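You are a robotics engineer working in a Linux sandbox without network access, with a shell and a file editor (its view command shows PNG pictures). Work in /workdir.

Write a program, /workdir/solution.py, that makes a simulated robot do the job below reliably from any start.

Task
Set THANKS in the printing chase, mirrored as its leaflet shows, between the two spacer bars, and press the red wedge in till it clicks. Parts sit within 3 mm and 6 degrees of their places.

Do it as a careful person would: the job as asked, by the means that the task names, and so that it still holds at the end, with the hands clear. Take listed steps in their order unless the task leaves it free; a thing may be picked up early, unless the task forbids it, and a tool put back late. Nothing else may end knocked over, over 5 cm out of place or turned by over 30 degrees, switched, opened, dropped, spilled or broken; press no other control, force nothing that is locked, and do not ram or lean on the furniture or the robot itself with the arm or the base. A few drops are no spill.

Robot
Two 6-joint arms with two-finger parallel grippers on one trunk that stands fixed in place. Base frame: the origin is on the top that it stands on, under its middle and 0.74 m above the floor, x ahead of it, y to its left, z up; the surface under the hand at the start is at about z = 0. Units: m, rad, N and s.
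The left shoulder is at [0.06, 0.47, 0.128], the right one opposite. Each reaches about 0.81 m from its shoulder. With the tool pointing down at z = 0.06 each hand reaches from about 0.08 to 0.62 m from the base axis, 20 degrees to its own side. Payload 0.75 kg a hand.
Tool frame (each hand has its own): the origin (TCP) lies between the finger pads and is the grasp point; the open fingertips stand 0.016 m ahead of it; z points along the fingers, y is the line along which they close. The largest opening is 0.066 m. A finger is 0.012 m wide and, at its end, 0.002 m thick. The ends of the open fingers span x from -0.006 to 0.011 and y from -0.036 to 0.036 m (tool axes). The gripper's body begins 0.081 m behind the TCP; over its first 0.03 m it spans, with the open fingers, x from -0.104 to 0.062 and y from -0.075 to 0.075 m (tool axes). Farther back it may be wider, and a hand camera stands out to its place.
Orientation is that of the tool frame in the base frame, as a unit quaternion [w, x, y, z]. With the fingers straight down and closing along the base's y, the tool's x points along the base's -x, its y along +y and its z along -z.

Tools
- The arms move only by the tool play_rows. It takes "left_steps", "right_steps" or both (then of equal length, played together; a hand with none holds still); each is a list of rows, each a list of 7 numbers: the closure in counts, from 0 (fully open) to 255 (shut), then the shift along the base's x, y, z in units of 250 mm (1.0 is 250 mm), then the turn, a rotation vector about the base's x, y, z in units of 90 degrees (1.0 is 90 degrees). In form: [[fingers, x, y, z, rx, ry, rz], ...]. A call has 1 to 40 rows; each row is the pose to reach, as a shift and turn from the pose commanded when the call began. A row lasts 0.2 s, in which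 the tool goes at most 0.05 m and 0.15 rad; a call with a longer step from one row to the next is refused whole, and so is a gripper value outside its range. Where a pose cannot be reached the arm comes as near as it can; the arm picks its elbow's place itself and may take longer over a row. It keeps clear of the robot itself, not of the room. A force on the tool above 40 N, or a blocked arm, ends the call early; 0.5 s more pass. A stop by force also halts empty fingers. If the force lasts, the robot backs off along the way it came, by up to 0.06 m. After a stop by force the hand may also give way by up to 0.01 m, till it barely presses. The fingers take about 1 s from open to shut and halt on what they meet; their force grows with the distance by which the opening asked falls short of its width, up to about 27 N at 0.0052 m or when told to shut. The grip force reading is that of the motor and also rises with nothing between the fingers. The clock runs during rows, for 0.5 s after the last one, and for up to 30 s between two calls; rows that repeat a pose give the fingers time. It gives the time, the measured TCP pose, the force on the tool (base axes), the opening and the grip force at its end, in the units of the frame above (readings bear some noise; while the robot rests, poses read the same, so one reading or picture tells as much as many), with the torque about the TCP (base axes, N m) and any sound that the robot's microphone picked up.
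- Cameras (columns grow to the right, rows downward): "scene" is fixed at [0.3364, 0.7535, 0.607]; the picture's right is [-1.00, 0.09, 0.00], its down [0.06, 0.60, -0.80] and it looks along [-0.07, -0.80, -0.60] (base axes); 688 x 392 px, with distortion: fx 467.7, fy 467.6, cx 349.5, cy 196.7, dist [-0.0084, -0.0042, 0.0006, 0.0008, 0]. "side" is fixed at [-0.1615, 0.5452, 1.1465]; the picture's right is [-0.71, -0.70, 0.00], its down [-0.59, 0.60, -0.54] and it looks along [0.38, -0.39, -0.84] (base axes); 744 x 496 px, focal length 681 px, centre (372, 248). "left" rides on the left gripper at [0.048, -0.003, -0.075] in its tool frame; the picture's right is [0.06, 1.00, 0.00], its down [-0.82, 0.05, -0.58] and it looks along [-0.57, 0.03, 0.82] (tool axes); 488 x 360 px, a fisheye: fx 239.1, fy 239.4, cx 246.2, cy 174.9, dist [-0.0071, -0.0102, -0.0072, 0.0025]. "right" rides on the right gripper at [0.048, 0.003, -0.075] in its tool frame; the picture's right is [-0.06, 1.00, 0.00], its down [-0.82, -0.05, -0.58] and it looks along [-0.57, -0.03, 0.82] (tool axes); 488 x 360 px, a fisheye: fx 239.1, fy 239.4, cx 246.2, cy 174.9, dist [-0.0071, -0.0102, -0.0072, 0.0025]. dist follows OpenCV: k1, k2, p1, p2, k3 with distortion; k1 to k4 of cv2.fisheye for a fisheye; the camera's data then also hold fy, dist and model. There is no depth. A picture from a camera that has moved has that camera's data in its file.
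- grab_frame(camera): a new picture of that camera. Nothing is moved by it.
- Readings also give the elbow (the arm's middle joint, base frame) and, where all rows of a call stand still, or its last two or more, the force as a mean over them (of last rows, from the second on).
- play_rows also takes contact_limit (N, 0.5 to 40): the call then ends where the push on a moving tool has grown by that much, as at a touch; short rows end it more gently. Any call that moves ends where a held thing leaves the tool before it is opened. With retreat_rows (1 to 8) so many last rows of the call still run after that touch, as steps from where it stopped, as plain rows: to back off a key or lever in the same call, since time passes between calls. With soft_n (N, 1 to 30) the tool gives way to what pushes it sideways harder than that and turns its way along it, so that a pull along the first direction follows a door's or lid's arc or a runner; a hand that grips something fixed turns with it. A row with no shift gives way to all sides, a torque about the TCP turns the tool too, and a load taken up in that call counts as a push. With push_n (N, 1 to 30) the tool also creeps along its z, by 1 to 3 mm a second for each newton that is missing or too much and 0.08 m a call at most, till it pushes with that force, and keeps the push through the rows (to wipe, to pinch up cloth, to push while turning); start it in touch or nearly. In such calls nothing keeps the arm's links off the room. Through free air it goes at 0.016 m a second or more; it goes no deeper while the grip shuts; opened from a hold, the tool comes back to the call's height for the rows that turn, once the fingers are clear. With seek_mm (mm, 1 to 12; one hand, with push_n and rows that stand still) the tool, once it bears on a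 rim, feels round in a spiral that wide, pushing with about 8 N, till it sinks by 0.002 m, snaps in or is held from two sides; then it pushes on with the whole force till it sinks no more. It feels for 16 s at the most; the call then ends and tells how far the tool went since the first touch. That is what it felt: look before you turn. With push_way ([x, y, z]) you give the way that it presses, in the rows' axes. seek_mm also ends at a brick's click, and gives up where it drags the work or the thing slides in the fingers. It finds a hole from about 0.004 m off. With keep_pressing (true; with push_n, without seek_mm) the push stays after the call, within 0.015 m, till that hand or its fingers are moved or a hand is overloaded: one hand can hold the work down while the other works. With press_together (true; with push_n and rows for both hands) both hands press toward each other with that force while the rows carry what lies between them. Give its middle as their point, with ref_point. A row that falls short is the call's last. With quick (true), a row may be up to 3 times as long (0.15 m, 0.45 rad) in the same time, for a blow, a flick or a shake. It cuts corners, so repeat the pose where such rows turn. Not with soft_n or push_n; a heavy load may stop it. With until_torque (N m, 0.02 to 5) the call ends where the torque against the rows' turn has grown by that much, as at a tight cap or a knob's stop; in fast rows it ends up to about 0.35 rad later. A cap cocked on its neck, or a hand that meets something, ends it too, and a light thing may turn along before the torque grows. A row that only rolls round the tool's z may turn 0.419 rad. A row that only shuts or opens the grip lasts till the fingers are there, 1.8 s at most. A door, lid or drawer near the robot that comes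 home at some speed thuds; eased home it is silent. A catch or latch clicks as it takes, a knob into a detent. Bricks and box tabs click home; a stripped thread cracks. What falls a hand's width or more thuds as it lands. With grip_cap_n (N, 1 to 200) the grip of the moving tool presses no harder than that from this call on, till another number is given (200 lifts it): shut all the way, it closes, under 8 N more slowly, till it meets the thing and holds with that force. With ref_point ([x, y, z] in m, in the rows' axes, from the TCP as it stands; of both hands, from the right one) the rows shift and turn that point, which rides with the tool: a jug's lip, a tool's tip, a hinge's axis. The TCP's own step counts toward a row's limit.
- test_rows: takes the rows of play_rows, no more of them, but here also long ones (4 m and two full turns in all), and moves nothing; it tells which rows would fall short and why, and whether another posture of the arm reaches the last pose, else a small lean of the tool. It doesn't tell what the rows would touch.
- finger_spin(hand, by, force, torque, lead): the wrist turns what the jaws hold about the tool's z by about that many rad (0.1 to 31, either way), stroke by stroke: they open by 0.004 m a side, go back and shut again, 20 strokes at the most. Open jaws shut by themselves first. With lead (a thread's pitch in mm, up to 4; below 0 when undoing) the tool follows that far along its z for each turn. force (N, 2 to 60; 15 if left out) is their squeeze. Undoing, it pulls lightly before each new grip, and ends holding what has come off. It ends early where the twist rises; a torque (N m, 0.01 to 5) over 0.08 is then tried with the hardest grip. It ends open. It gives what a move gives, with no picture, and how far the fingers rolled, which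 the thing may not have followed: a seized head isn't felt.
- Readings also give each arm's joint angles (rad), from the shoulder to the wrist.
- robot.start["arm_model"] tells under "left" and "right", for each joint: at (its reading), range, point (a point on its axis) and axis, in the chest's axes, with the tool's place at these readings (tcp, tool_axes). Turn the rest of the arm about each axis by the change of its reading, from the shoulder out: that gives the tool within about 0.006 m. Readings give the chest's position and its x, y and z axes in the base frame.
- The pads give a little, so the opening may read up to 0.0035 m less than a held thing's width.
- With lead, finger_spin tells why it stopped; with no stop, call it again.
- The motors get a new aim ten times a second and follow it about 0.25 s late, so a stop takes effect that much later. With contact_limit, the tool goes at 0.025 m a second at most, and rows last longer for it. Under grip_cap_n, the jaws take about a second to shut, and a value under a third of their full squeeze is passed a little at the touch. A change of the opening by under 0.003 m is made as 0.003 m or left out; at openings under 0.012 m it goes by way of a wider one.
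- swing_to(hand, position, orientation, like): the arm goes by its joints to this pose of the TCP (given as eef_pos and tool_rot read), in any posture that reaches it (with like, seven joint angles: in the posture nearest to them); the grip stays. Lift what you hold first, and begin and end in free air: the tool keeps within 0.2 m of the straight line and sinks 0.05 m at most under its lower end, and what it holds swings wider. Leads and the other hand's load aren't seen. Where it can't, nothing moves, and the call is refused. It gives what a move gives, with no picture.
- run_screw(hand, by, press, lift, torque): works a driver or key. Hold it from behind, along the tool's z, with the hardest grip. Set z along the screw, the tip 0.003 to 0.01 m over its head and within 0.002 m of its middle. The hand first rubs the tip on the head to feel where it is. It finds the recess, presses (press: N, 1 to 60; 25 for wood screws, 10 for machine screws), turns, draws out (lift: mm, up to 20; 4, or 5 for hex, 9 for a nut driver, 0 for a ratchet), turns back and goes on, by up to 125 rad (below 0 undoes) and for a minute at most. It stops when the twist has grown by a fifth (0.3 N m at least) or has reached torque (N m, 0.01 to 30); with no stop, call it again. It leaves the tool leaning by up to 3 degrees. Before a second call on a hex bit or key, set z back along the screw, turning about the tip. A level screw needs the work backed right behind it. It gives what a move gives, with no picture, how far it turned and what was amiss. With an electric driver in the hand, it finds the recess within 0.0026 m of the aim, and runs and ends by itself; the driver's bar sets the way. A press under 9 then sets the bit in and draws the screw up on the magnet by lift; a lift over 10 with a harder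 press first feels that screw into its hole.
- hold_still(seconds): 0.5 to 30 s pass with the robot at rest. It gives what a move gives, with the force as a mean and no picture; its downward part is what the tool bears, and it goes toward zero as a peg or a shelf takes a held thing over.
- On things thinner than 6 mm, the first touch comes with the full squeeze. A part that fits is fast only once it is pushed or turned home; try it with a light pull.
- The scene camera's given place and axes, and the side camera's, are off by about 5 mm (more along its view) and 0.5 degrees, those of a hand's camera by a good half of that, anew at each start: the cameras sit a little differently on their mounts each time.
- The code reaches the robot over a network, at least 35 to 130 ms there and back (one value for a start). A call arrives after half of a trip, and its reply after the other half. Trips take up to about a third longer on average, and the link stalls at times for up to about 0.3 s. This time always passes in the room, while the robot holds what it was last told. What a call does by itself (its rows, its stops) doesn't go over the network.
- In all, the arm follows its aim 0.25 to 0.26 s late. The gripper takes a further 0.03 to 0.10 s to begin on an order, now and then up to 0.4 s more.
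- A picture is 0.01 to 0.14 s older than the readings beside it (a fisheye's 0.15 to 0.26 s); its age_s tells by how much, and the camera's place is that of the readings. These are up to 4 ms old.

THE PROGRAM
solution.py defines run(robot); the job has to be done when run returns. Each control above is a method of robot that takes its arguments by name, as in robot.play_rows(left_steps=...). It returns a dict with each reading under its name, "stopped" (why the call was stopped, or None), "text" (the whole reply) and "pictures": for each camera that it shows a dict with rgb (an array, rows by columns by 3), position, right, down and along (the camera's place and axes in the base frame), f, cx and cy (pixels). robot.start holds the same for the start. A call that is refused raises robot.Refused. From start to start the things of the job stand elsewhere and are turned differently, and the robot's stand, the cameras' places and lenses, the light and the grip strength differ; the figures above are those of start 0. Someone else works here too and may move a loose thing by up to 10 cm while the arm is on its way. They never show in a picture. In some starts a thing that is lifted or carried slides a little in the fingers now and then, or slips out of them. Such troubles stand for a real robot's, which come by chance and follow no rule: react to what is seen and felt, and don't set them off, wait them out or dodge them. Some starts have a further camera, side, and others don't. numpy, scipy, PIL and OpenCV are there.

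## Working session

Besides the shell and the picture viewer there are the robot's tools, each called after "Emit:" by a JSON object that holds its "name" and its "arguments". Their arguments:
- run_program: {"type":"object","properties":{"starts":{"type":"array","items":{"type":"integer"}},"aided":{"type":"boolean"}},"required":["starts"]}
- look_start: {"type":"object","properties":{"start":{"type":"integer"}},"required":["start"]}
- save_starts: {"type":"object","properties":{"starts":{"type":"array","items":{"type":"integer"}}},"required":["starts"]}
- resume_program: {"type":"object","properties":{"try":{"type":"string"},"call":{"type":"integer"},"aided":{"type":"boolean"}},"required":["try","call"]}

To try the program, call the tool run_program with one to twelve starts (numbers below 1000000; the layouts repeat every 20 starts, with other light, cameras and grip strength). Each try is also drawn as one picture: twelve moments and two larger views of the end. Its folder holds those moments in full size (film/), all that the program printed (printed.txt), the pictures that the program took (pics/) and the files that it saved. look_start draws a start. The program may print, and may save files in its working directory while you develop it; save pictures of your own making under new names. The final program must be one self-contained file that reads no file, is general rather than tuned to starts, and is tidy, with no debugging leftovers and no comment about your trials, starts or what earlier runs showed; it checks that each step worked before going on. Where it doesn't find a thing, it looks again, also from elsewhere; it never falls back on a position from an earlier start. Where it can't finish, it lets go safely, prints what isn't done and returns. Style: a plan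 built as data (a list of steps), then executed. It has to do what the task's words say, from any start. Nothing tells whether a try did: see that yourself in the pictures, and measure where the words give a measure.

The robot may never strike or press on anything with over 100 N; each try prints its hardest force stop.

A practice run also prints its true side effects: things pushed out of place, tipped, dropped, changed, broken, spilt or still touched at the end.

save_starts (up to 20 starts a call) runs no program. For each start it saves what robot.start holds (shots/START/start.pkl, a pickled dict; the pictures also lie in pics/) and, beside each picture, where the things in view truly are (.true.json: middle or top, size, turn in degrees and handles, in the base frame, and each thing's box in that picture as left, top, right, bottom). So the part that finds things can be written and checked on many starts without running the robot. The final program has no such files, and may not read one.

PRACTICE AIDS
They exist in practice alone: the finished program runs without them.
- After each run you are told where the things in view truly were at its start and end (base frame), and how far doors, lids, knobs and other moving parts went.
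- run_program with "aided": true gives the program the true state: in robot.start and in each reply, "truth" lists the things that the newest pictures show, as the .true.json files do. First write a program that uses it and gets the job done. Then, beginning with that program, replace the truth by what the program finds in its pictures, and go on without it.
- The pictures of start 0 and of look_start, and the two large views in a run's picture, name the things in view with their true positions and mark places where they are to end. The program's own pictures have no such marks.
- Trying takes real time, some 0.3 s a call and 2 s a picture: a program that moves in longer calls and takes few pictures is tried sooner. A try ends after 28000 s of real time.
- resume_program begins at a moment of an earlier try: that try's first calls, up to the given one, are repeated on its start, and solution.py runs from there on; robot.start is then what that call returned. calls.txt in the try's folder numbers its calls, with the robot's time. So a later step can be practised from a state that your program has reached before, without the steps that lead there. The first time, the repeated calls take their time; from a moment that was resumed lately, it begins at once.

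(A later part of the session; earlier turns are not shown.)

View /workdir/tmp/a.png

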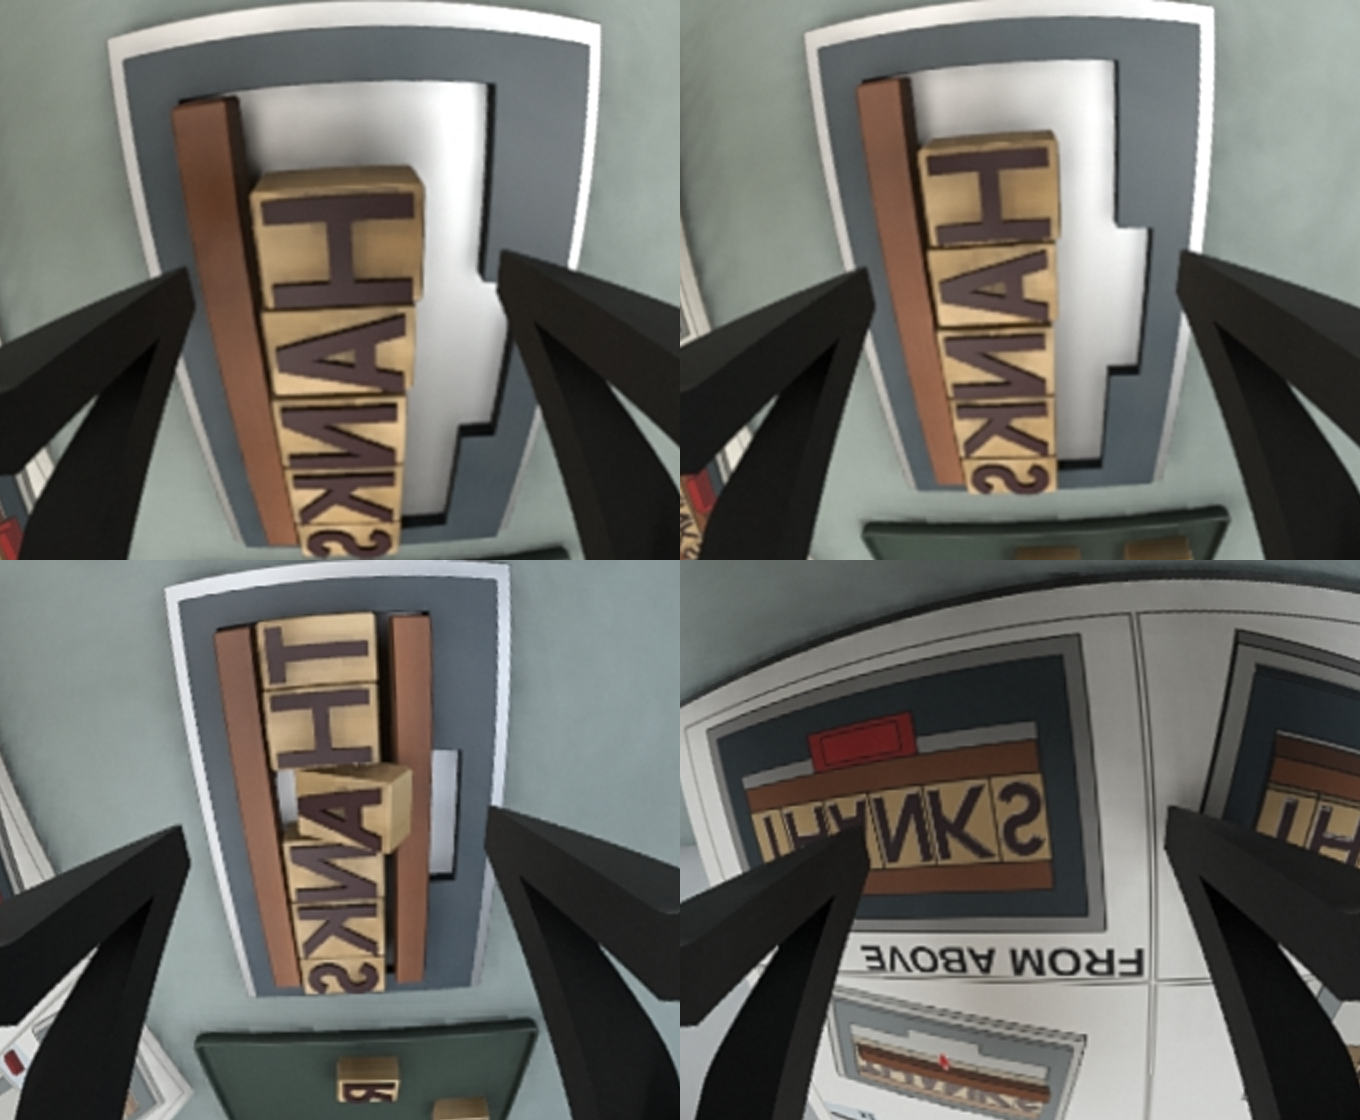

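```bash
cd /workdir; wc -l src/*.py; cat src/a_geom.py
```

```text
  277 src/a_geom.py
  407 src/b_view.py
  201 src/c_arm.py
  559 src/d_job.py
  112 src/z_debug.py
 1556 total
"""Set THANKS, mirrored, in the printing chase between two bars and lock it with the wedge.

The hand cameras track edge models of the chase and the parts.  Every picture also
refines a model of each arm's own errors, so the arms are steered in true coordinates.
"""
import collections
import functools
import itertools

import cv2
import numpy as np
from scipy.spatial.transform import Rotation

MM = 1e-3
DEG = np.pi / 180
inv = np.linalg.inv
norm = np.linalg.norm


# ---------------------------------------------------------------- geometry

def rot(vector):
    return cv2.Rodrigues(np.asarray(vector, float))[0]


def rotvec(matrix):
    return Rotation.from_matrix(matrix[:3, :3]).as_rotvec()


def pose(place=(0, 0, 0), turn=np.eye(3)):
    G = np.eye(4)
    G[:3, :3], G[:3, 3] = turn, place
    return G


def flat(x=0., y=0., z=0., yaw=0.):
    return pose((x, y, z), rot((0, 0, yaw)))


def yaw_of(G):
    return np.arctan2(G[1, 0], G[0, 0])


def wrap(angle):
    return (angle + np.pi) % (2 * np.pi) - np.pi


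def apply(G, points):
    return np.asarray(points) @ G[:3, :3].T + G[:3, 3]


def nudged(G, step):
    """G shifted by step[:3] and turned about its own origin by step[3:], in outer axes."""
    return pose(G[:3, 3] + step[:3], rot(step[3:]) @ G[:3, :3])


def gap(A, B):
    """The step that takes pose B to pose A."""
    return np.r_[A[:3, 3] - B[:3, 3], rotvec(A[:3, :3] @ B[:3, :3].T)]


def twists(point, axes=np.eye(3)):
    """Columns: the motions of shifting along the axes and of turning about them at point."""
    return np.block([[axes, np.cross(point, axes.T).T], [np.zeros((3, 3)), axes]])


# ---------------------------------------------------------------- shapes (sizes in mm)

COLOURS = {  # (upper faces, side faces)
    'bed': ((205, 205, 205), (110, 110, 110)),
    'frame': ((85, 98, 112), (25, 28, 32)),
    'wood': ((215, 175, 120), (110, 80, 40)),
    'bar': ((175, 110, 75), (80, 40, 20)),
    'wedge': ((150, 35, 35), (150, 35, 35)),
}
HUES = {'wedge': (-.2, .13), 'bar': (.16, .35), 'wood': (.36, .62)}  # 0 is red, 0.5 ochre
TABLE_COLOUR, INK_COLOUR = (160, 165, 165), (85, 65, 75)
WOOD_TINT = (.6, .4, -1)  # weights of red, green and blue that set wood off from ink and ground
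CUBE = np.array([(x, y, z) for x in (-1, 1) for y in (-1, 1) for z in (-1, 1)])
FLOOR = 3 * MM  # loose parts stand between the table's top and a tray's floor
STROKE, CAP, BLOCK_TOP, GLYPH_TOP = 5.8, 17.2, 21., 23.


def line(x0, y0, x1, y1):
    return np.linspace((x0, y0), (x1, y1), int(np.hypot(x1 - x0, y1 - y0) / 2) + 2)


def arc(x, y, radius, start, end):
    a = np.linspace(start, end, int(abs(end - start) / 15)) * DEG
    return np.c_[x + radius * np.cos(a), y + radius * np.sin(a)]


GLYPHS = {  # block width and the strokes' middle lines, as they show on the block
    'T': (24.8, [line(-10.2, 14.3, 10.2, 14.3), line(0, 14, 0, -18)]),
    'H': (31.2, [line(-10.8, -18, -10.8, 18), line(10.8, -18, 10.8, 18), line(-10, 0, 10, 0)]),
    'A': (27.9, [line(0, 19, 9.9, -19), line(0, 19, -9.9, -19), line(-6, -6.5, 6, -6.5)]),
    'N': (29.8, [line(-10, -18, -10, 18), line(10, -18, 10, 18), line(-11.2, -19, 11.2, 19)]),
    'K': (32.3, [line(11.4, -18, 11.4, 18), line(-13.3, 20, 10, -2.2), line(-12.8, -20, 2.7, 2.5)]),
    'S': (23.7, [arc(0, 7.2, 7.05, 155, -92), arc(0, -7.2, 7.05, -25, -272)]),
    'R': (26.3, [line(8.3, -18, 8.3, 18), line(8, 14.3, -1, 14.3), arc(-.7, 6.7, 7.6, 88, 272),
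                 line(8, -.9, -1, -.9), line(-8.9, -19, -.5, -2)]),
    'E': (22.0, [line(6.1, -18, 6.1, 18), line(6, 14.3, -9, 14.3), line(6, -14.3, -9, -14.3),
                 line(6, 0, -5.8, 0)]),
}


class Shape:
    """Boxes (x0, x1, y0, y1, z0, z1, colour), raised strokes, and points along their edges."""

    def __init__(self, boxes, strokes=(), spacing=2.5, radius=0.):
        ends = np.array([box[:6] for box in boxes], float).reshape(-1, 3, 2) * MM
        self.middles, self.halves = ends.mean(2), (ends[..., 1] - ends[..., 0]) / 2
        self.colours = np.array([COLOURS[box[6]] for box in boxes], float)
        self.low, self.high = ends[..., 0].min(0), ends[..., 1].max(0)
        self.corners = (self.low + self.high) / 2 + (self.high - self.low) / 2 * CUBE
        self.centre, self.hues, self.radius = self.corners.mean(0), HUES.get(boxes[0][6]), radius * MM
        points, ways, outs = [], [], []
        for middle, half in zip(self.middles, self.halves):
            for axis in range(3):
                n = int(2 * half[axis] / MM / spacing + .3)
                for side in ((1, 1), (1, -1), (-1, 1), (-1, -1)):
                    way, out = np.eye(3)[axis], np.roll((0, *side), axis)
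                    along = ((np.arange(n) + .5) / n * 2 - 1) * (half[axis] - self.radius)
                    points.append(middle + out * half + along[:, None] * way)
                    ways.append(np.tile(way, (n, 1)))
                    outs.append(np.tile(out, (n, 1)))
        on_boxes = sum(map(len, points))
        self.ink = np.zeros((500, 500), np.uint8)  # ten pixels to the millimetre
        sides = []
        for path in strokes:
            way = np.gradient(path, axis=0)
            out = (way / norm(way, axis=1)[:, None])[:, ::-1] * (1, -1)
            pair = [(path + s * out * STROKE / 2, s * out) for s in (1, -1)]
            outline = np.vstack([pair[0][0], pair[1][0][::-1]])
            cv2.fillPoly(self.ink, [np.round(outline * 10 + 250).astype(np.int32)], 1)
            sides += [(edge[1:-1], out[1:-1]) for edge, out in pair]
        self.ink[np.abs(np.arange(500) - 250) > CAP * 10] = 0
        for edge, out in sides:
            keep = ~self.inked(edge + .5 * out) & ~self.inked(edge + 1.5 * out) & self.inked(edge - out)
            edge, out, zero = edge[keep], out[keep], np.zeros(keep.sum())
            points.append(np.c_[edge, zero + GLYPH_TOP] * MM)
            ways.append(np.c_[-out[:, 1], out[:, 0], zero])
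            outs.append(np.c_[out, zero])
        self.points, self.ways, self.outs = np.vstack(points), np.vstack(ways), np.vstack(outs)
        self.raised = np.arange(len(self.points)) >= on_boxes

    def outline(self, eye):
        """The edge points as they show from eye: on sharp boxes, and with the edges rounded."""
        facing = self.outs * (eye - self.points)
        sharp = self.points.copy()
        sharp[self.raised & (facing.sum(1) > 0), 2] = BLOCK_TOP * MM
        grazed = self.outs * (np.abs(facing).sum(1, keepdims=True) - np.abs(facing))
        grazed /= norm(grazed, axis=1, keepdims=True) + 1e-12
        return sharp, sharp + self.radius * (grazed - self.outs) * ~self.raised[:, None]

    def inked(self, xy):
        at = np.clip(np.round(xy * 10 + 250).astype(int), 0, 499)
        return self.ink[at[..., 1], at[..., 0]] > 0


BED, RIM = 12., 20.                                   # heights of the chase's bed and frame
FAR, NEAR, NOTCH, SIDE = 45.4, -32.2, -44.5, 86.2     # its inner walls
CHASE = Shape([(-66.3, 66.3, -107.5, 107.5, 0, BED, 'bed'),
               (FAR, 59.1, -100, 100, BED, RIM, 'frame'),
               (-58.4, FAR, SIDE, 100, BED, RIM, 'frame'),
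               (-58.4, FAR, -100, -SIDE, BED, RIM, 'frame'),
               (-58.4, NEAR, 30.8, SIDE, BED, RIM, 'frame'),
               (-58.4, NEAR, -SIDE, -30.8, BED, RIM, 'frame'),
               (-58.4, NOTCH, -30.8, 30.8, BED, RIM, 'frame')], spacing=3.5)
BAR = Shape([(-84.5, 84.5, -7, 7, 0, 16, 'bar')], radius=1)
WEDGE = Shape([(-30, 30, -10, 10, 0, 22, 'wedge'), (-22, 22, -7, 7, 18, 34, 'wedge')], spacing=2, radius=2.5)
LETTERS = {name: Shape([(-width / 2, width / 2, -20, 20, 0, BLOCK_TOP, 'wood')], strokes, 2, 1.3)
           for name, (width, strokes) in GLYPHS.items()}
FACE = np.array([(x, y, 22.) for x in np.linspace(-11, 11, 16) for y in np.linspace(-17, 17, 24)])

TIP = np.array([3.6, 0, 16]) * MM      # the middle of the fingertips, in the tool's axes
PINCH = np.array([3.6, 0, 12.5]) * MM  # the middle of what they pinch

# A finger in the tool's axes, y counted outward from its pad: two edges, and its outline.
FINGER_EDGES = np.array([[(-2.2, .35, 13.4), (-10.56, 2.63, -10)],
                         [(15.95, 17.73, -20), (9.21, 2.8, 14)]]) * MM
FINGER_OUTLINE = np.array([(-60, 7, -70), (-26, 6.5, -52), (-1.2, 0, 17), (8.8, 0, 17), (8.8, 2, 17),
                           (20, 26, -38), (25, 32, -40), (25, 90, -40), (0, 90, -75)]) * MM


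def spun(shape, G, turn):
    """G with the shape turned about its centre by this rotation vector, in its own axes."""
    return G @ pose(shape.centre, rot(turn)) @ pose(-shape.centre)


def rested(shape, G, floor):
    """The pose that a shape takes when it is let go at G over a floor."""
    up = G[2, :3]
    face = np.eye(3)[np.abs(up).argmax()] * np.sign(up)
    axis = np.cross(face, up)
    G = spun(shape, G, axis / (norm(axis) + 1e-12) * np.arctan2(norm(axis), face @ up))
    return pose((0, 0, floor - apply(G, shape.corners)[:, 2].min())) @ G


def lies(shape):
    """The ways in which a shape can lie on a floor, upright first."""
    turns = [(0, 0), (90, 0), (-90, 0), (0, 90), (0, -90), (180, 0)][:2 if shape in (BAR, WEDGE) else 6]
    return [rested(shape, spun(shape, pose(), np.r_[turn, 0] * DEG), 0) for turn in turns]


def cast(bodies, origin, rays):
    """Depth and expected colour of what each ray meets among bodies, given as (shape, pose)."""
    depth, colour = np.full(len(rays), 9.), np.full((len(rays), 3), np.nan)
    for shape, G in bodies:
        to = apply(G, shape.centre) - origin
        near = np.nonzero(to @ to - (rays @ to) ** 2 < (norm(shape.high - shape.low) * .55) ** 2)[0]
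        local = rays[near] @ G[:3, :3]
        local[np.abs(local) < 1e-9] = 1e-9
        start, up = (origin - G[:3, 3]) @ G[:3, :3], np.abs(G[2, :3]).argmax()
        for middle, half, (top, side) in zip(shape.middles, shape.halves, shape.colours):
            mid, span = (middle - start) / local, half / np.abs(local)
            t = (mid - span).max(1)
            hit = (t < (mid + span).min(1)) & (t > 0) & (t < depth[near])
            depth[near[hit]] = t[hit]
            colour[near[hit]] = np.where(((mid - span)[hit].argmax(1) == up)[:, None], top, side)
    return depth, colour


class Chain:
    """An arm's six joints, as its readings describe it."""
    JOINTS = [0, 1, 3, 4, 5, 6]

    def __init__(self, start, hand):
        model, chest = start['arm_model'][hand], np.array(start['chest position'])
        axes = np.array(start['chest axes']).T
        self.zero = np.array(model['at'])[self.JOINTS]
        self.range = np.array(model['range'])[self.JOINTS]
        self.points = np.array(model['point'])[self.JOINTS] @ axes.T + chest
        self.axes = np.array(model['axis'])[self.JOINTS] @ axes.T
        self.axes /= norm(self.axes, axis=1)[:, None]
        self.home = pose(axes @ model['tcp'] + chest, rot(rotvec(axes @ np.array(model['tool_axes']).T)))

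    def forward(self, q):
        """The tool's pose, and each joint's place and axis."""
        G, points, axes = np.eye(4), [], []
        for point, axis, angle in zip(self.points, self.axes, q - self.zero):
            points.append(apply(G, point))
            axes.append(G[:3, :3] @ axis)
            R = rot(axis * angle)
            G = G @ pose(point - R @ point, R)
        return G @ self.home, np.array(points), np.array(axes)

    def solve(self, goal, q):
        """Joint angles near q that put the tool at goal, or None."""
        for _ in range(40):
            G, points, axes = self.forward(q)
            error = gap(goal, G)
            if np.abs(error).max() < 1e-6:
                return q
            J = np.vstack([np.cross(axes, G[:3, 3] - points).T, axes.T])
            step = np.linalg.solve(J.T @ J + 1e-7 * np.eye(6), J.T @ error)
            q = q + step * min(1, .3 / np.abs(step).max())
        return None

    def load(self, q):
        """The torque of the arm's own weight on each joint."""
        G, points, axes = self.forward(q)
        masses = (((points[1] + points[2]) / 2, .8, 1), ((points[2] + points[4]) / 2, .7, 3),
                  (points[4] + .08 * G[:3, 2], .9, 5))
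        return sum(9.81 * kg * (np.cross(at - points, (0, 0, -1)) * axes).sum(1) * (np.arange(6) <= last)
                   for at, kg, last in masses)


def read_pose(reading, hand):
    w, x, y, z = reading[hand + '_tool_rot']
    return pose(reading[hand + '_eef_pos'], Rotation.from_quat((x, y, z, w)).as_matrix())


def camera_pose(picture):
    return pose(picture['position'], rot(rotvec(np.array([picture['right'], picture['down'], picture['along']]).T)))
```

```bash
cd /workdir; cat src/b_view.py
```

```text
# ---------------------------------------------------------------- pictures

def of_hue(colours, band):
    """Which colours are vivid and of a hue within band."""
    red, green, blue = np.moveaxis(colours, -1, 0)
    hue = (green - blue) / np.maximum(red - blue, 1)
    return (red - blue > np.maximum(15, .26 * red)) & (hue > band[0]) & (hue < band[1])


class View:
    """One fisheye picture of a hand's camera, with the arm's joints and opening at the time."""

    def __init__(self, picture, hand, q, width, mount):
        self.hand, self.q, self.width = hand, q, width
        self.focus, self.centre = np.array([picture['f'], picture['fy']]), np.array([picture['cx'], picture['cy']])
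        self.bend = np.r_[picture['dist'][::-1], 1]
        image = cv2.GaussianBlur(picture['rgb'].astype(np.float32), (0, 0), .6)
        hidden = np.ones(image.shape[:2], np.uint8)
        cv2.circle(hidden[1:-1, 1:-1], tuple(int(c) for c in self.centre), 252, 0, -1)
        ends = zip(FINGER_OUTLINE, np.roll(FINGER_OUTLINE, -1, 0))
        outline = np.vstack([np.linspace(a, b, 8) for a, b in ends]) + (0, width / 2, 0)
        for side in (1, -1):
            cv2.fillPoly(hidden, [np.round(self.project(mount, outline * (1, side, 1))).astype(np.int32)], 1)
        self.hidden = cv2.dilate(hidden, np.ones((5, 5), np.uint8))
        seen = image[self.hidden == 0]
        seen = seen[(seen.max(1) > 40) & (seen.max(1) < 250)]
        cast_colour = np.median(seen / seen.mean(1, keepdims=True), 0)
        self.image = image / cast_colour

    def project(self, camera, points):
        v = (points - camera[:3, 3]) @ camera[:3, :3]
        radius = norm(v[..., :2], axis=-1, keepdims=True) + 1e-12
        angle = np.arctan2(radius, v[..., 2:])
        return self.centre + self.focus * v[..., :2] / radius * angle * np.polyval(self.bend, angle ** 2)

    def rays(self, camera, pixels):
        way = (pixels - self.centre) / self.focus
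        angle = bent = norm(way, axis=-1, keepdims=True) + 1e-12
        for _ in range(6):
            angle = bent / np.polyval(self.bend, angle ** 2)
        return np.concatenate([np.sin(angle) * way / bent, np.cos(angle)], -1) @ camera[:3, :3].T

    def sample(self, pixels):
        """Colours at these pixels (an array of rows, columns, 2) and whether they are hidden."""
        pixels = pixels.astype(np.float32)
        return (cv2.remap(self.image, pixels, None, cv2.INTER_LINEAR, borderMode=cv2.BORDER_REPLICATE),
                cv2.remap(self.hidden, pixels, None, cv2.INTER_NEAREST, borderValue=1) > 0)

    def probe(self, camera, points, bodies):
        """The pixels and colours of points, and whether the fingers or bodies hide them."""
        pixels, rays = self.project(camera, points), points - camera[:3, 3]
        (colours,), (hidden,) = self.sample(pixels[None])
        distance = norm(rays, axis=1)
        return pixels, colours, hidden | (cast(bodies, camera[:3, 3], rays / distance[:, None])[0] < distance - 3 * MM)

    def legibility(self, camera, shape, G, bodies):
        """How much better a block's face fits its own letter than any other, or its own turned round."""
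        _, colours, hidden = self.probe(camera, apply(G, FACE * MM), bodies)
        if hidden.mean() > .6:
            return 0
        signs = np.array([shape.inked(FACE), *(other.inked(way * FACE) for other in LETTERS.values() for way in (1, -1))])
        rivals = (signs != signs[0]).mean(1) > .05
        signs, dark = (a - a.mean(-1, keepdims=True) for a in (signs[:, ~hidden], -colours[~hidden] @ WOOD_TINT))
        scores = signs @ dark / (norm(signs, axis=1) * norm(dark) + 1e-9)
        self.last = scores[0], hidden.mean()
        return scores[0] - scores[rivals].max()

    def normals(self, camera, points, ways):
        pixels = self.project(camera, points)
        along = self.project(camera, points + 1e-4 * ways) - pixels
        length = norm(along, axis=1, keepdims=True) + 1e-12
        return pixels, along[:, ::-1] * (1, -1) / length, length[:, 0]

    def edges(self, pixels, normals, change, reach, masked=True):
        """Search along each normal for the given change of colour: where it is, and a weight."""
        t = np.arange(-reach - 1., reach + 2.)
        lines = pixels[:, None] + t[:, None] * normals[:, None]
        beside = 1.2 * normals[:, None, ::-1] * (1, -1)
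        colours, hidden = self.sample(lines)
        colours = (colours + self.sample(lines + beside)[0] + self.sample(lines - beside)[0]) / 3
        slope = np.diff((colours * change[:, None]).sum(2) / norm(change, axis=1)[:, None])
        before, here, after = slope[:, :-2], slope[:, 1:-1], slope[:, 2:]
        peaks = (here >= before) & (here > after) & ~(masked & (hidden[:, 1:-2] | hidden[:, 2:-1]))
        t = t[1:-2] + .5
        merit = np.where(peaks, here, 0) * np.exp(-.5 * (t / (.8 * reach)) ** 2)
        at = np.arange(len(pixels)), merit.argmax(1)
        bend = np.minimum(before[at] - 2 * here[at] + after[at], -1e-6)
        shift = t[at[1]] + np.clip(.5 * (before[at] - after[at]) / bend, -.5, .5)
        weight = np.clip(here[at] / 12, 0, 1) * (here[at] > 3) * (merit[at] > 0)
        return pixels + shift[:, None] * normals, weight

    def match(self, camera, shape, G, bodies, reach):
        """The visible edge points of a shape at pose G: (points, found pixels, normals, weights)."""
        eye = camera[:3, 3]
        sharp, local = shape.outline(apply(inv(G), eye))
        points = apply(G, sharp)
        pixels, normals, length = self.normals(camera, points, shape.ways @ G[:3, :3].T)
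        use = ~self.sample(pixels[None])[1][0] & (length > .03)
        local, points, pixels, normals, raised = (a[use] for a in (local, points, pixels, normals, shape.raised))
        across = pixels[:, None] + np.array([-2.5, -.15, .15, 2.5])[:, None] * normals[:, None]
        depth, colour = cast(bodies, eye, self.rays(camera, across.reshape(-1, 2)))
        depth, colour = depth.reshape(-1, 4)[:, 1:3] - norm(points - eye, axis=1)[:, None], colour.reshape(-1, 4, 3)
        colour = np.where(np.isnan(colour), TABLE_COLOUR, colour)
        changes = np.diff(colour, axis=1)
        # Grey ground beside a coloured part may be lit or in shadow: only the hue is relied on there.
        coloured = colour[:, 1:3, 0] - colour[:, 1:3, 2] > 20
        changes -= changes.mean(2, keepdims=True) * (coloured[:, 0] != coloured[:, 1])[:, None, None]
        change = changes[:, 1]
        likeness = (changes * change[:, None]).sum(2)
        good = (np.abs(depth).min(1) < MM) & (norm(change, axis=1) > 40) & (likeness[:, 1] >= .99 * likeness.max(1))
        outward = self.project(camera, points + 1e-4 * shape.outs[use] @ G[:3, :3].T) - pixels
        ink_to_wood = np.sign((outward * normals).sum(1))[:, None] * np.subtract(COLOURS['wood'][0], INK_COLOUR)
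        change = np.where(raised[:, None], ink_to_wood, change)
        good = np.where(raised, depth.min(1) > -MM, good)
        if good.sum() < 8:
            return None
        found, weight = self.edges(self.project(camera, apply(G, local[good])), normals[good], change[good], reach)
        matched = [(local[good], found, normals[good], weight)]
        if shape is BAR:
            matched += self.match_ends(camera, G, bodies)
        return tuple(np.concatenate(column) for column in zip(*matched))

    def match_ends(self, camera, G, bodies):
        """Like match, for each end of a bar that shows, sought far along its top."""
        eye, top = camera[:3, 3], BAR.centre + G[2, :3] * (0, 7.7, 7.7) * MM
        for sign in (1, -1):
            end = top + (sign * (BAR.high[0] - .3 * MM), 0, 0)
            if sign * (apply(inv(G), eye) - end)[0] > .12 * eye[2]:
                continue
            points = apply(G, top + np.arange(0, 150, .5)[:, None] * (sign * MM, 0, 0))
            pixels, colours, hidden = self.probe(camera, points, bodies)
            votes = np.where(hidden, 0, 2 * of_hue(colours, BAR.hues) - 1)
            last = votes.cumsum().argmax()
            if last > 40 and votes[last - 7:last + 1].sum() > 4 and votes[last + 1:last + 9].sum() == -8:
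                way = pixels[last + 1] - pixels[last]
                yield [end], [pixels[last] + way / 2], [way / norm(way)], [SURE]

    def match_fingers(self, mount, reach):
        """Like match, for the dark fingers before a lighter ground, in the tool's axes."""
        points = np.vstack([np.linspace(a, b, 20) for a, b in FINGER_EDGES]) + (0, self.width / 2, 0)
        ways = np.repeat(FINGER_EDGES[:, 1] - FINGER_EDGES[:, 0], 20, 0) * 30
        points, ways = np.vstack([points, points * (1, -1, 1)]), np.vstack([-ways, ways * (1, -1, 1)])
        pixels, normals, _ = self.normals(mount, points, ways)
        found, weight = self.edges(pixels, normals, np.ones((len(points), 3)), reach, masked=False)
        inside = self.sample((found - 3 * normals)[None])[0][0].mean(1)
        return points, found, normals, weight * (inside < np.percentile(inside, 25) * 2 + 15)

    def search(self, camera, shape, height, tint, yaws, count=1, cell=1.5 * MM):
        """The best places of a shape whose top is at this height, as (score, level pose)."""
        eye = camera[:3, 3]
        span = min(1.3 * (eye[2] - height), .24)
        steps = np.arange(-span, span, cell)
        middle = eye[:2] + camera[:2, 2] * (eye[2] - height) * .5
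        xy = np.stack(np.meshgrid(steps, steps, indexing='ij'), -1) + middle
        colours, hidden = self.sample(self.project(camera, np.dstack([xy, np.full(xy.shape[:2], height)])))
        plan = colours @ np.float32(tint)
        plan = np.where(hidden, 0, plan - np.median(plan[~hidden])).astype(np.float32)
        best, best_yaw = np.zeros(plan.shape), np.zeros(plan.shape)
        for yaw in yaws:
            stencil, area = stencil_of(shape, tint, yaw, cell)
            mean, square, product = (cv2.filter2D(a, -1, b, borderType=cv2.BORDER_CONSTANT)
                                     for a, b in ((plan, area), (plan * plan, area), (plan, stencil)))
            score = product / np.sqrt(np.maximum(square - mean * mean, 0) + 7 ** 2)
            best_yaw[score > best] = yaw
            best = np.maximum(best, score)
        hits = []
        for _ in range(count):
            at = np.unravel_index(best.argmax(), best.shape)
            G = flat(*xy[at], height - shape.high[2], best_yaw[at])
            hits.append((best[at], G))
            around = np.abs((xy - xy[at]) @ G[:2, :2]) < shape.high[:2] * 1.5 + 3 * MM
            best[around.all(2)] = 0
        return hits

    def silhouette(self, camera, shape, G):
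        mask = np.zeros_like(self.hidden)
        for middle, half in zip(shape.middles, shape.halves):
            pixels = np.round(self.project(camera, apply(G, middle + half * CUBE))).astype(np.int32)
            cv2.fillConvexPoly(mask, cv2.convexHull(pixels), 1)
        return mask & ~self.hidden & 1

    def patches(self, shape, known):
        """Masks of the largest patches of a shape's hue outside the known mask."""
        mask = np.uint8(of_hue(self.image, shape.hues) & ((self.hidden | known) == 0))
        for operation, size in ((cv2.MORPH_OPEN, 3), (cv2.MORPH_CLOSE, 7)):
            mask = cv2.morphologyEx(mask, operation, np.ones((size, size), np.uint8))
        _, labels, stats, _ = cv2.connectedComponentsWithStats(mask)
        return [np.uint8(labels == k + 1) for k in np.argsort(-stats[1:, 4])[:4] if stats[k + 1, 4] > 120]

    def cover(self, camera, shape, lie, patch):
        """The overlap and pose with which a shape, lying so on the table, best covers a patch."""
        def ground(mask):
            ray = self.rays(camera, np.mean(np.nonzero(mask)[::-1], 1))
            return (camera[:3, 3] + ray * (height - camera[2, 3]) / min(ray[2], -.1))[:2]

        height, best = FLOOR + apply(lie, shape.centre)[2], (0, None)
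        middle = ground(patch)
        for yaw in np.arange(0, 360, 5 if shape is BAR else 10) * DEG:
            place = middle
            for _ in range(3):
                G = flat(*place, FLOOR, yaw) @ lie
                mask = self.silhouette(camera, shape, G)
                if mask.any():
                    place = place + middle - ground(mask)
            best = max(best, ((mask & patch).sum() / (mask | patch).sum(), G), key=lambda hit: hit[0])
        return best


@functools.cache
def stencil_of(shape, tint, yaw, cell):
    """How a shape looks from above, scaled for a correlation, and the area that counts."""
    n = int((norm(shape.high[:2]) + 5 * MM) / cell)
    steps = np.arange(-n, n + 1) * cell
    xy = np.stack(np.meshgrid(steps, steps, indexing='ij'), -1) @ rot((0, 0, yaw))[:2, :2]
    rays = np.c_[xy.reshape(-1, 2), np.full(xy[..., 0].size, -5.)]
    colour = cast([(shape, pose())], np.array([0, 0, 5.]), rays / norm(rays, axis=1)[:, None])[1]
    colour = np.where(np.isnan(colour), TABLE_COLOUR, colour).reshape(*xy.shape[:2], 3)
    colour[shape.inked(xy / MM)] = INK_COLOUR
    look = cv2.GaussianBlur(colour @ tint, (0, 0), .6)
    area = (np.abs(xy) < shape.high[:2] + 4 * MM).all(2) * 1.
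    area /= area.sum()
    look -= (look * area).sum()
    return np.float32(look * area / np.sqrt((look * look * area).sum())), np.float32(area)


# ---------------------------------------------------------------- what is known of the world

class Part:
    """A thing, what it is on ('table', 'chase' or a hand; None if unknown) and its pose there."""

    def __init__(self, name, shape):
        self.name, self.shape, self.on, self.local = name, shape, None, pose()
        self.place = None      # where in the chase it was set
        self.doubtful = False  # it may lie high, aslant or on its side, or sit badly in the hand
        self.misses = collections.Counter()

    def lose(self, last_pose, doubtful=True):
        self.on, self.local, self.place = None, last_pose, None
        self.doubtful |= doubtful


class World:
    """A Kalman filter over the arms' errors and the chase's place, and the parts' poses.

    Each arm has six joint offsets, six sags under load, six errors of its camera's mount
    and six small errors of the tool's pose that fade as the arm moves on.
    """
    FIRST = {'left': 0, 'right': 24}
    OFFSET, SAG, MOUNT, FADING = (np.arange(6) + 6 * k for k in range(4))
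    PLACE = np.arange(48, 51)
    FADING_SPREAD = np.repeat([.8 * MM, .25 * DEG], 3)
    ARM_SPREAD = np.r_[np.array([1.2, 1.8, 2, 2, 2.2, 3.5]) * DEG, 1e-4, .003, .004, .01, .01, 1e-4,
                       2.8 * MM, 1.6 * MM, 3.6 * MM, [.003] * 3, FADING_SPREAD]

    def __init__(self, start):
        self.chains = {hand: Chain(start, hand) for hand in self.FIRST}
        self.mounts, self.last_q = {}, {hand: np.zeros(6) for hand in self.FIRST}
        for hand in self.FIRST:
            self.mounts[hand] = inv(self.chains[hand].home) @ camera_pose(start['pictures'][hand])
        self.x = np.zeros(51)
        self.P = np.diag(np.r_[self.ARM_SPREAD, self.ARM_SPREAD, .3, .3, .5] ** 2)
        self.chase = Part('chase', CHASE)
        self.parts = ([Part(name, shape) for name, shape in LETTERS.items()]
                      + [Part('bar', BAR), Part('bar', BAR), Part('wedge', WEDGE)])

    def mount(self, hand, x=None):
        return nudged(self.mounts[hand], (self.x if x is None else x)[self.FIRST[hand] + self.MOUNT])

    def frame(self, on, q=None, x=None):
        """The true pose of the table, the chase or a hand at joints q, and its motion with the state."""
        x, J = self.x if x is None else x, np.zeros((6, len(self.x)))
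        if on == 'table':
            return pose(), J
        if on == 'chase':
            G = flat(*x[self.PLACE[:2]], 0, x[self.PLACE[2]])
            J[:, self.PLACE] = twists(G[:3, 3])[:, [0, 1, 5]]
            return G, J
        first, load = self.FIRST[on], self.chains[on].load(q)
        G, points, axes = self.chains[on].forward(q + x[first + self.OFFSET] + x[first + self.SAG] * load)
        J[:, first + self.OFFSET] = np.vstack([np.cross(points, axes).T, axes.T])
        J[:, first + self.SAG] = J[:, first + self.OFFSET] * load
        J[:, first + self.FADING] = twists(G[:3, 3])
        return nudged(G, x[first + self.FADING]), J

    def joints_for(self, hand, goal, q):
        """The joint readings at which the tool is truly at goal, or None."""
        first, chain = self.FIRST[hand], self.chains[hand]
        true = chain.solve(nudged(goal, -self.x[first + self.FADING]), q + self.x[first + self.OFFSET])
        if true is None:
            return None
        q = true - self.x[first + self.OFFSET]
        for _ in range(2):
            q = true - self.x[first + self.OFFSET] - self.x[first + self.SAG] * chain.load(q)
        return q

    def where(self, part, q=None):
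        return self.frame(part.on, q)[0] @ part.local

    def bodies(self, without=None):
        return [(p.shape, self.where(p)) for p in self.parts + [self.chase]
                if p.on in ('table', 'chase') and p is not without]

    def floor_under(self, G):
        over_bed = (np.abs(apply(inv(self.where(self.chase)), G[:3, 3])[:2]) < CHASE.high[:2]).all()
        return BED * MM if over_bed else FLOOR

    def camera(self, view, x=None):
        G, J = self.frame(view.hand, view.q, x)
        C = G @ self.mount(view.hand, x)
        J[:, self.FIRST[view.hand] + self.MOUNT] = twists(C[:3, 3], G[:3, :3])
        return C, J

    def advance(self, view):
        """Let the fading errors and the chase's place grow less certain before a new picture."""
        keep = .97 * np.exp(-norm(view.q - self.last_q[view.hand]) / .8)
        self.last_q[view.hand] = view.q
        at = self.FIRST[view.hand] + self.FADING
        self.x[at] *= keep
        self.P[at] *= keep
        self.P[:, at] *= keep
        self.P[at, at] += (1 - keep ** 2) * self.FADING_SPREAD ** 2
        self.unsettle_chase(.2 * MM)

    def unsettle_chase(self, distance):
        self.P[self.PLACE, self.PLACE] += (distance * np.array([1, 1, 8])) ** 2

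    def fit(self, view, spreads, reaches=(8, 5, 3, 3), seed=None, fingers=False):
        """Fit the state, and the parts given with their spreads, to a picture; nothing is kept yet.

        seed is a pose of the chase to start from, where the state's own would be too far off.
        """
        parts, n = list(spreads), len(self.x)
        prior = np.zeros((n + 6 * len(parts),) * 2)
        prior[:n, :n] = inv(self.P)
        prior[n:, n:] = np.diag(np.concatenate([[]] + [spreads[part] for part in parts]) ** -2.)
        known = [p for p in self.parts + [self.chase] if p.on in ('table', 'chase', view.hand)]
        others = [p for p in known if p not in spreads]
        pivots = {p: apply(inv(p.local), PINCH) if p.on == view.hand else p.shape.centre for p in parts}
        z = np.zeros(len(prior))

        def moved():
            return {p: p.local @ pose(pivots[p] + own[:3], rot(own[3:])) @ pose(-pivots[p])
                    for p, own in zip(parts, z[n:].reshape(-1, 6))}

        if seed is not None and self.chase in spreads:
            z[self.PLACE] = np.r_[seed[:2, 3], yaw_of(seed)] - self.x[self.PLACE]
            reaches = (0, *reaches)
        for reach in reaches:
            for step in range(3):
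                x = self.x + z[:n]
                C, J_camera = self.camera(view, x)
                frames = {on: self.frame(on, view.q, x) for on in ('table', 'chase', view.hand)}
                poses = {p: frames[p.on][0] @ G for p, G in moved().items()}
                if step == 0 and reach == 0:
                    pixels, normals, _ = view.normals(C, apply(seed, CHASE.points), CHASE.ways @ seed[:3, :3].T)
                    matches = {self.chase: (CHASE.points, pixels, normals, np.full(len(pixels), .01))}
                elif step == 0:
                    bodies = ([(p.shape, G) for p, G in poses.items()]
                              + [(p.shape, frames[p.on][0] @ p.local) for p in others])
                    matches = {p: view.match(C, p.shape, G, bodies, reach) for p, G in poses.items()}
                    matches[None] = view.match_fingers(self.mount(view.hand, x), reach) if fingers else None
                    matches = {p: found for p, found in matches.items() if found}
                H, b, quality = prior.copy(), prior @ z, {}
                for part, (local, found, normals, weight) in matches.items():
                    G, J_frame = frames[part.on if part else view.hand]
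                    points = apply(poses.get(part, G), local)
                    pixels = view.project(C, points)
                    errors = ((pixels - found) * normals).sum(1)
                    slope = np.array([((view.project(C, points + e) - pixels) * normals).sum(1)
                                      for e in 1e-6 * np.eye(3)]).T / 1e-6
                    slack = np.maximum(1, .7 * MM * norm(slope, axis=1)) * np.where(weight == SURE, 3, 1)
                    fits = (np.abs(errors) < slack) & (weight > 0)
                    quality[part] = fits.mean() * fits[weight == SURE].all()
                    slope = np.c_[slope, np.cross(points, slope)]
                    motion = np.zeros((6, len(z)))
                    motion[:, :n] = J_frame - J_camera
                    if part:
                        own = n + 6 * parts.index(part) + np.arange(6)
                        motion[:, own] = twists(apply(poses[part], pivots[part]), poses[part][:3, :3])
                    scale = np.where(weight == SURE, 1e3, max(.5, reach / 3 / (1 + step)) if reach else 1e3)
                    slope_w = slope.T * (weight / (1 + (errors / scale) ** 2))
                    H += motion.T @ (slope_w @ slope) @ motion
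                    b += motion.T @ (slope_w @ errors)
                z -= np.linalg.solve(H, b)
        return Fit(self.x + z[:n], inv(H)[:n, :n], moved(), quality, matches)

    def observe(self, view, spreads, **options):
        """Fit, and keep what the picture confirms; gives the parts confirmed."""
        spreads = dict(spreads)
        while True:
            fit = self.fit(view, spreads, **options)
            poor = [p for p in spreads if fit.quality.get(p, 1) < GOOD_FIT]
            if not poor:
                break
            del spreads[min(poor, key=fit.quality.get)]
        self.x, self.P = fit.x, fit.P
        for part, G in fit.poses.items():
            part.local = G
        return [p for p in spreads if p in fit.quality]


GOOD_FIT = .6  # share of a part's edge points that must lie on edges in the picture
SURE = 1.5  # the weight of a point that is trusted however far from its place it is found
WIDE = (12, 8, 5, 3, 3)  # how far to search for edges in each round of a fit, in pixels
Fit = collections.namedtuple('Fit', 'x P poses quality matches')
```

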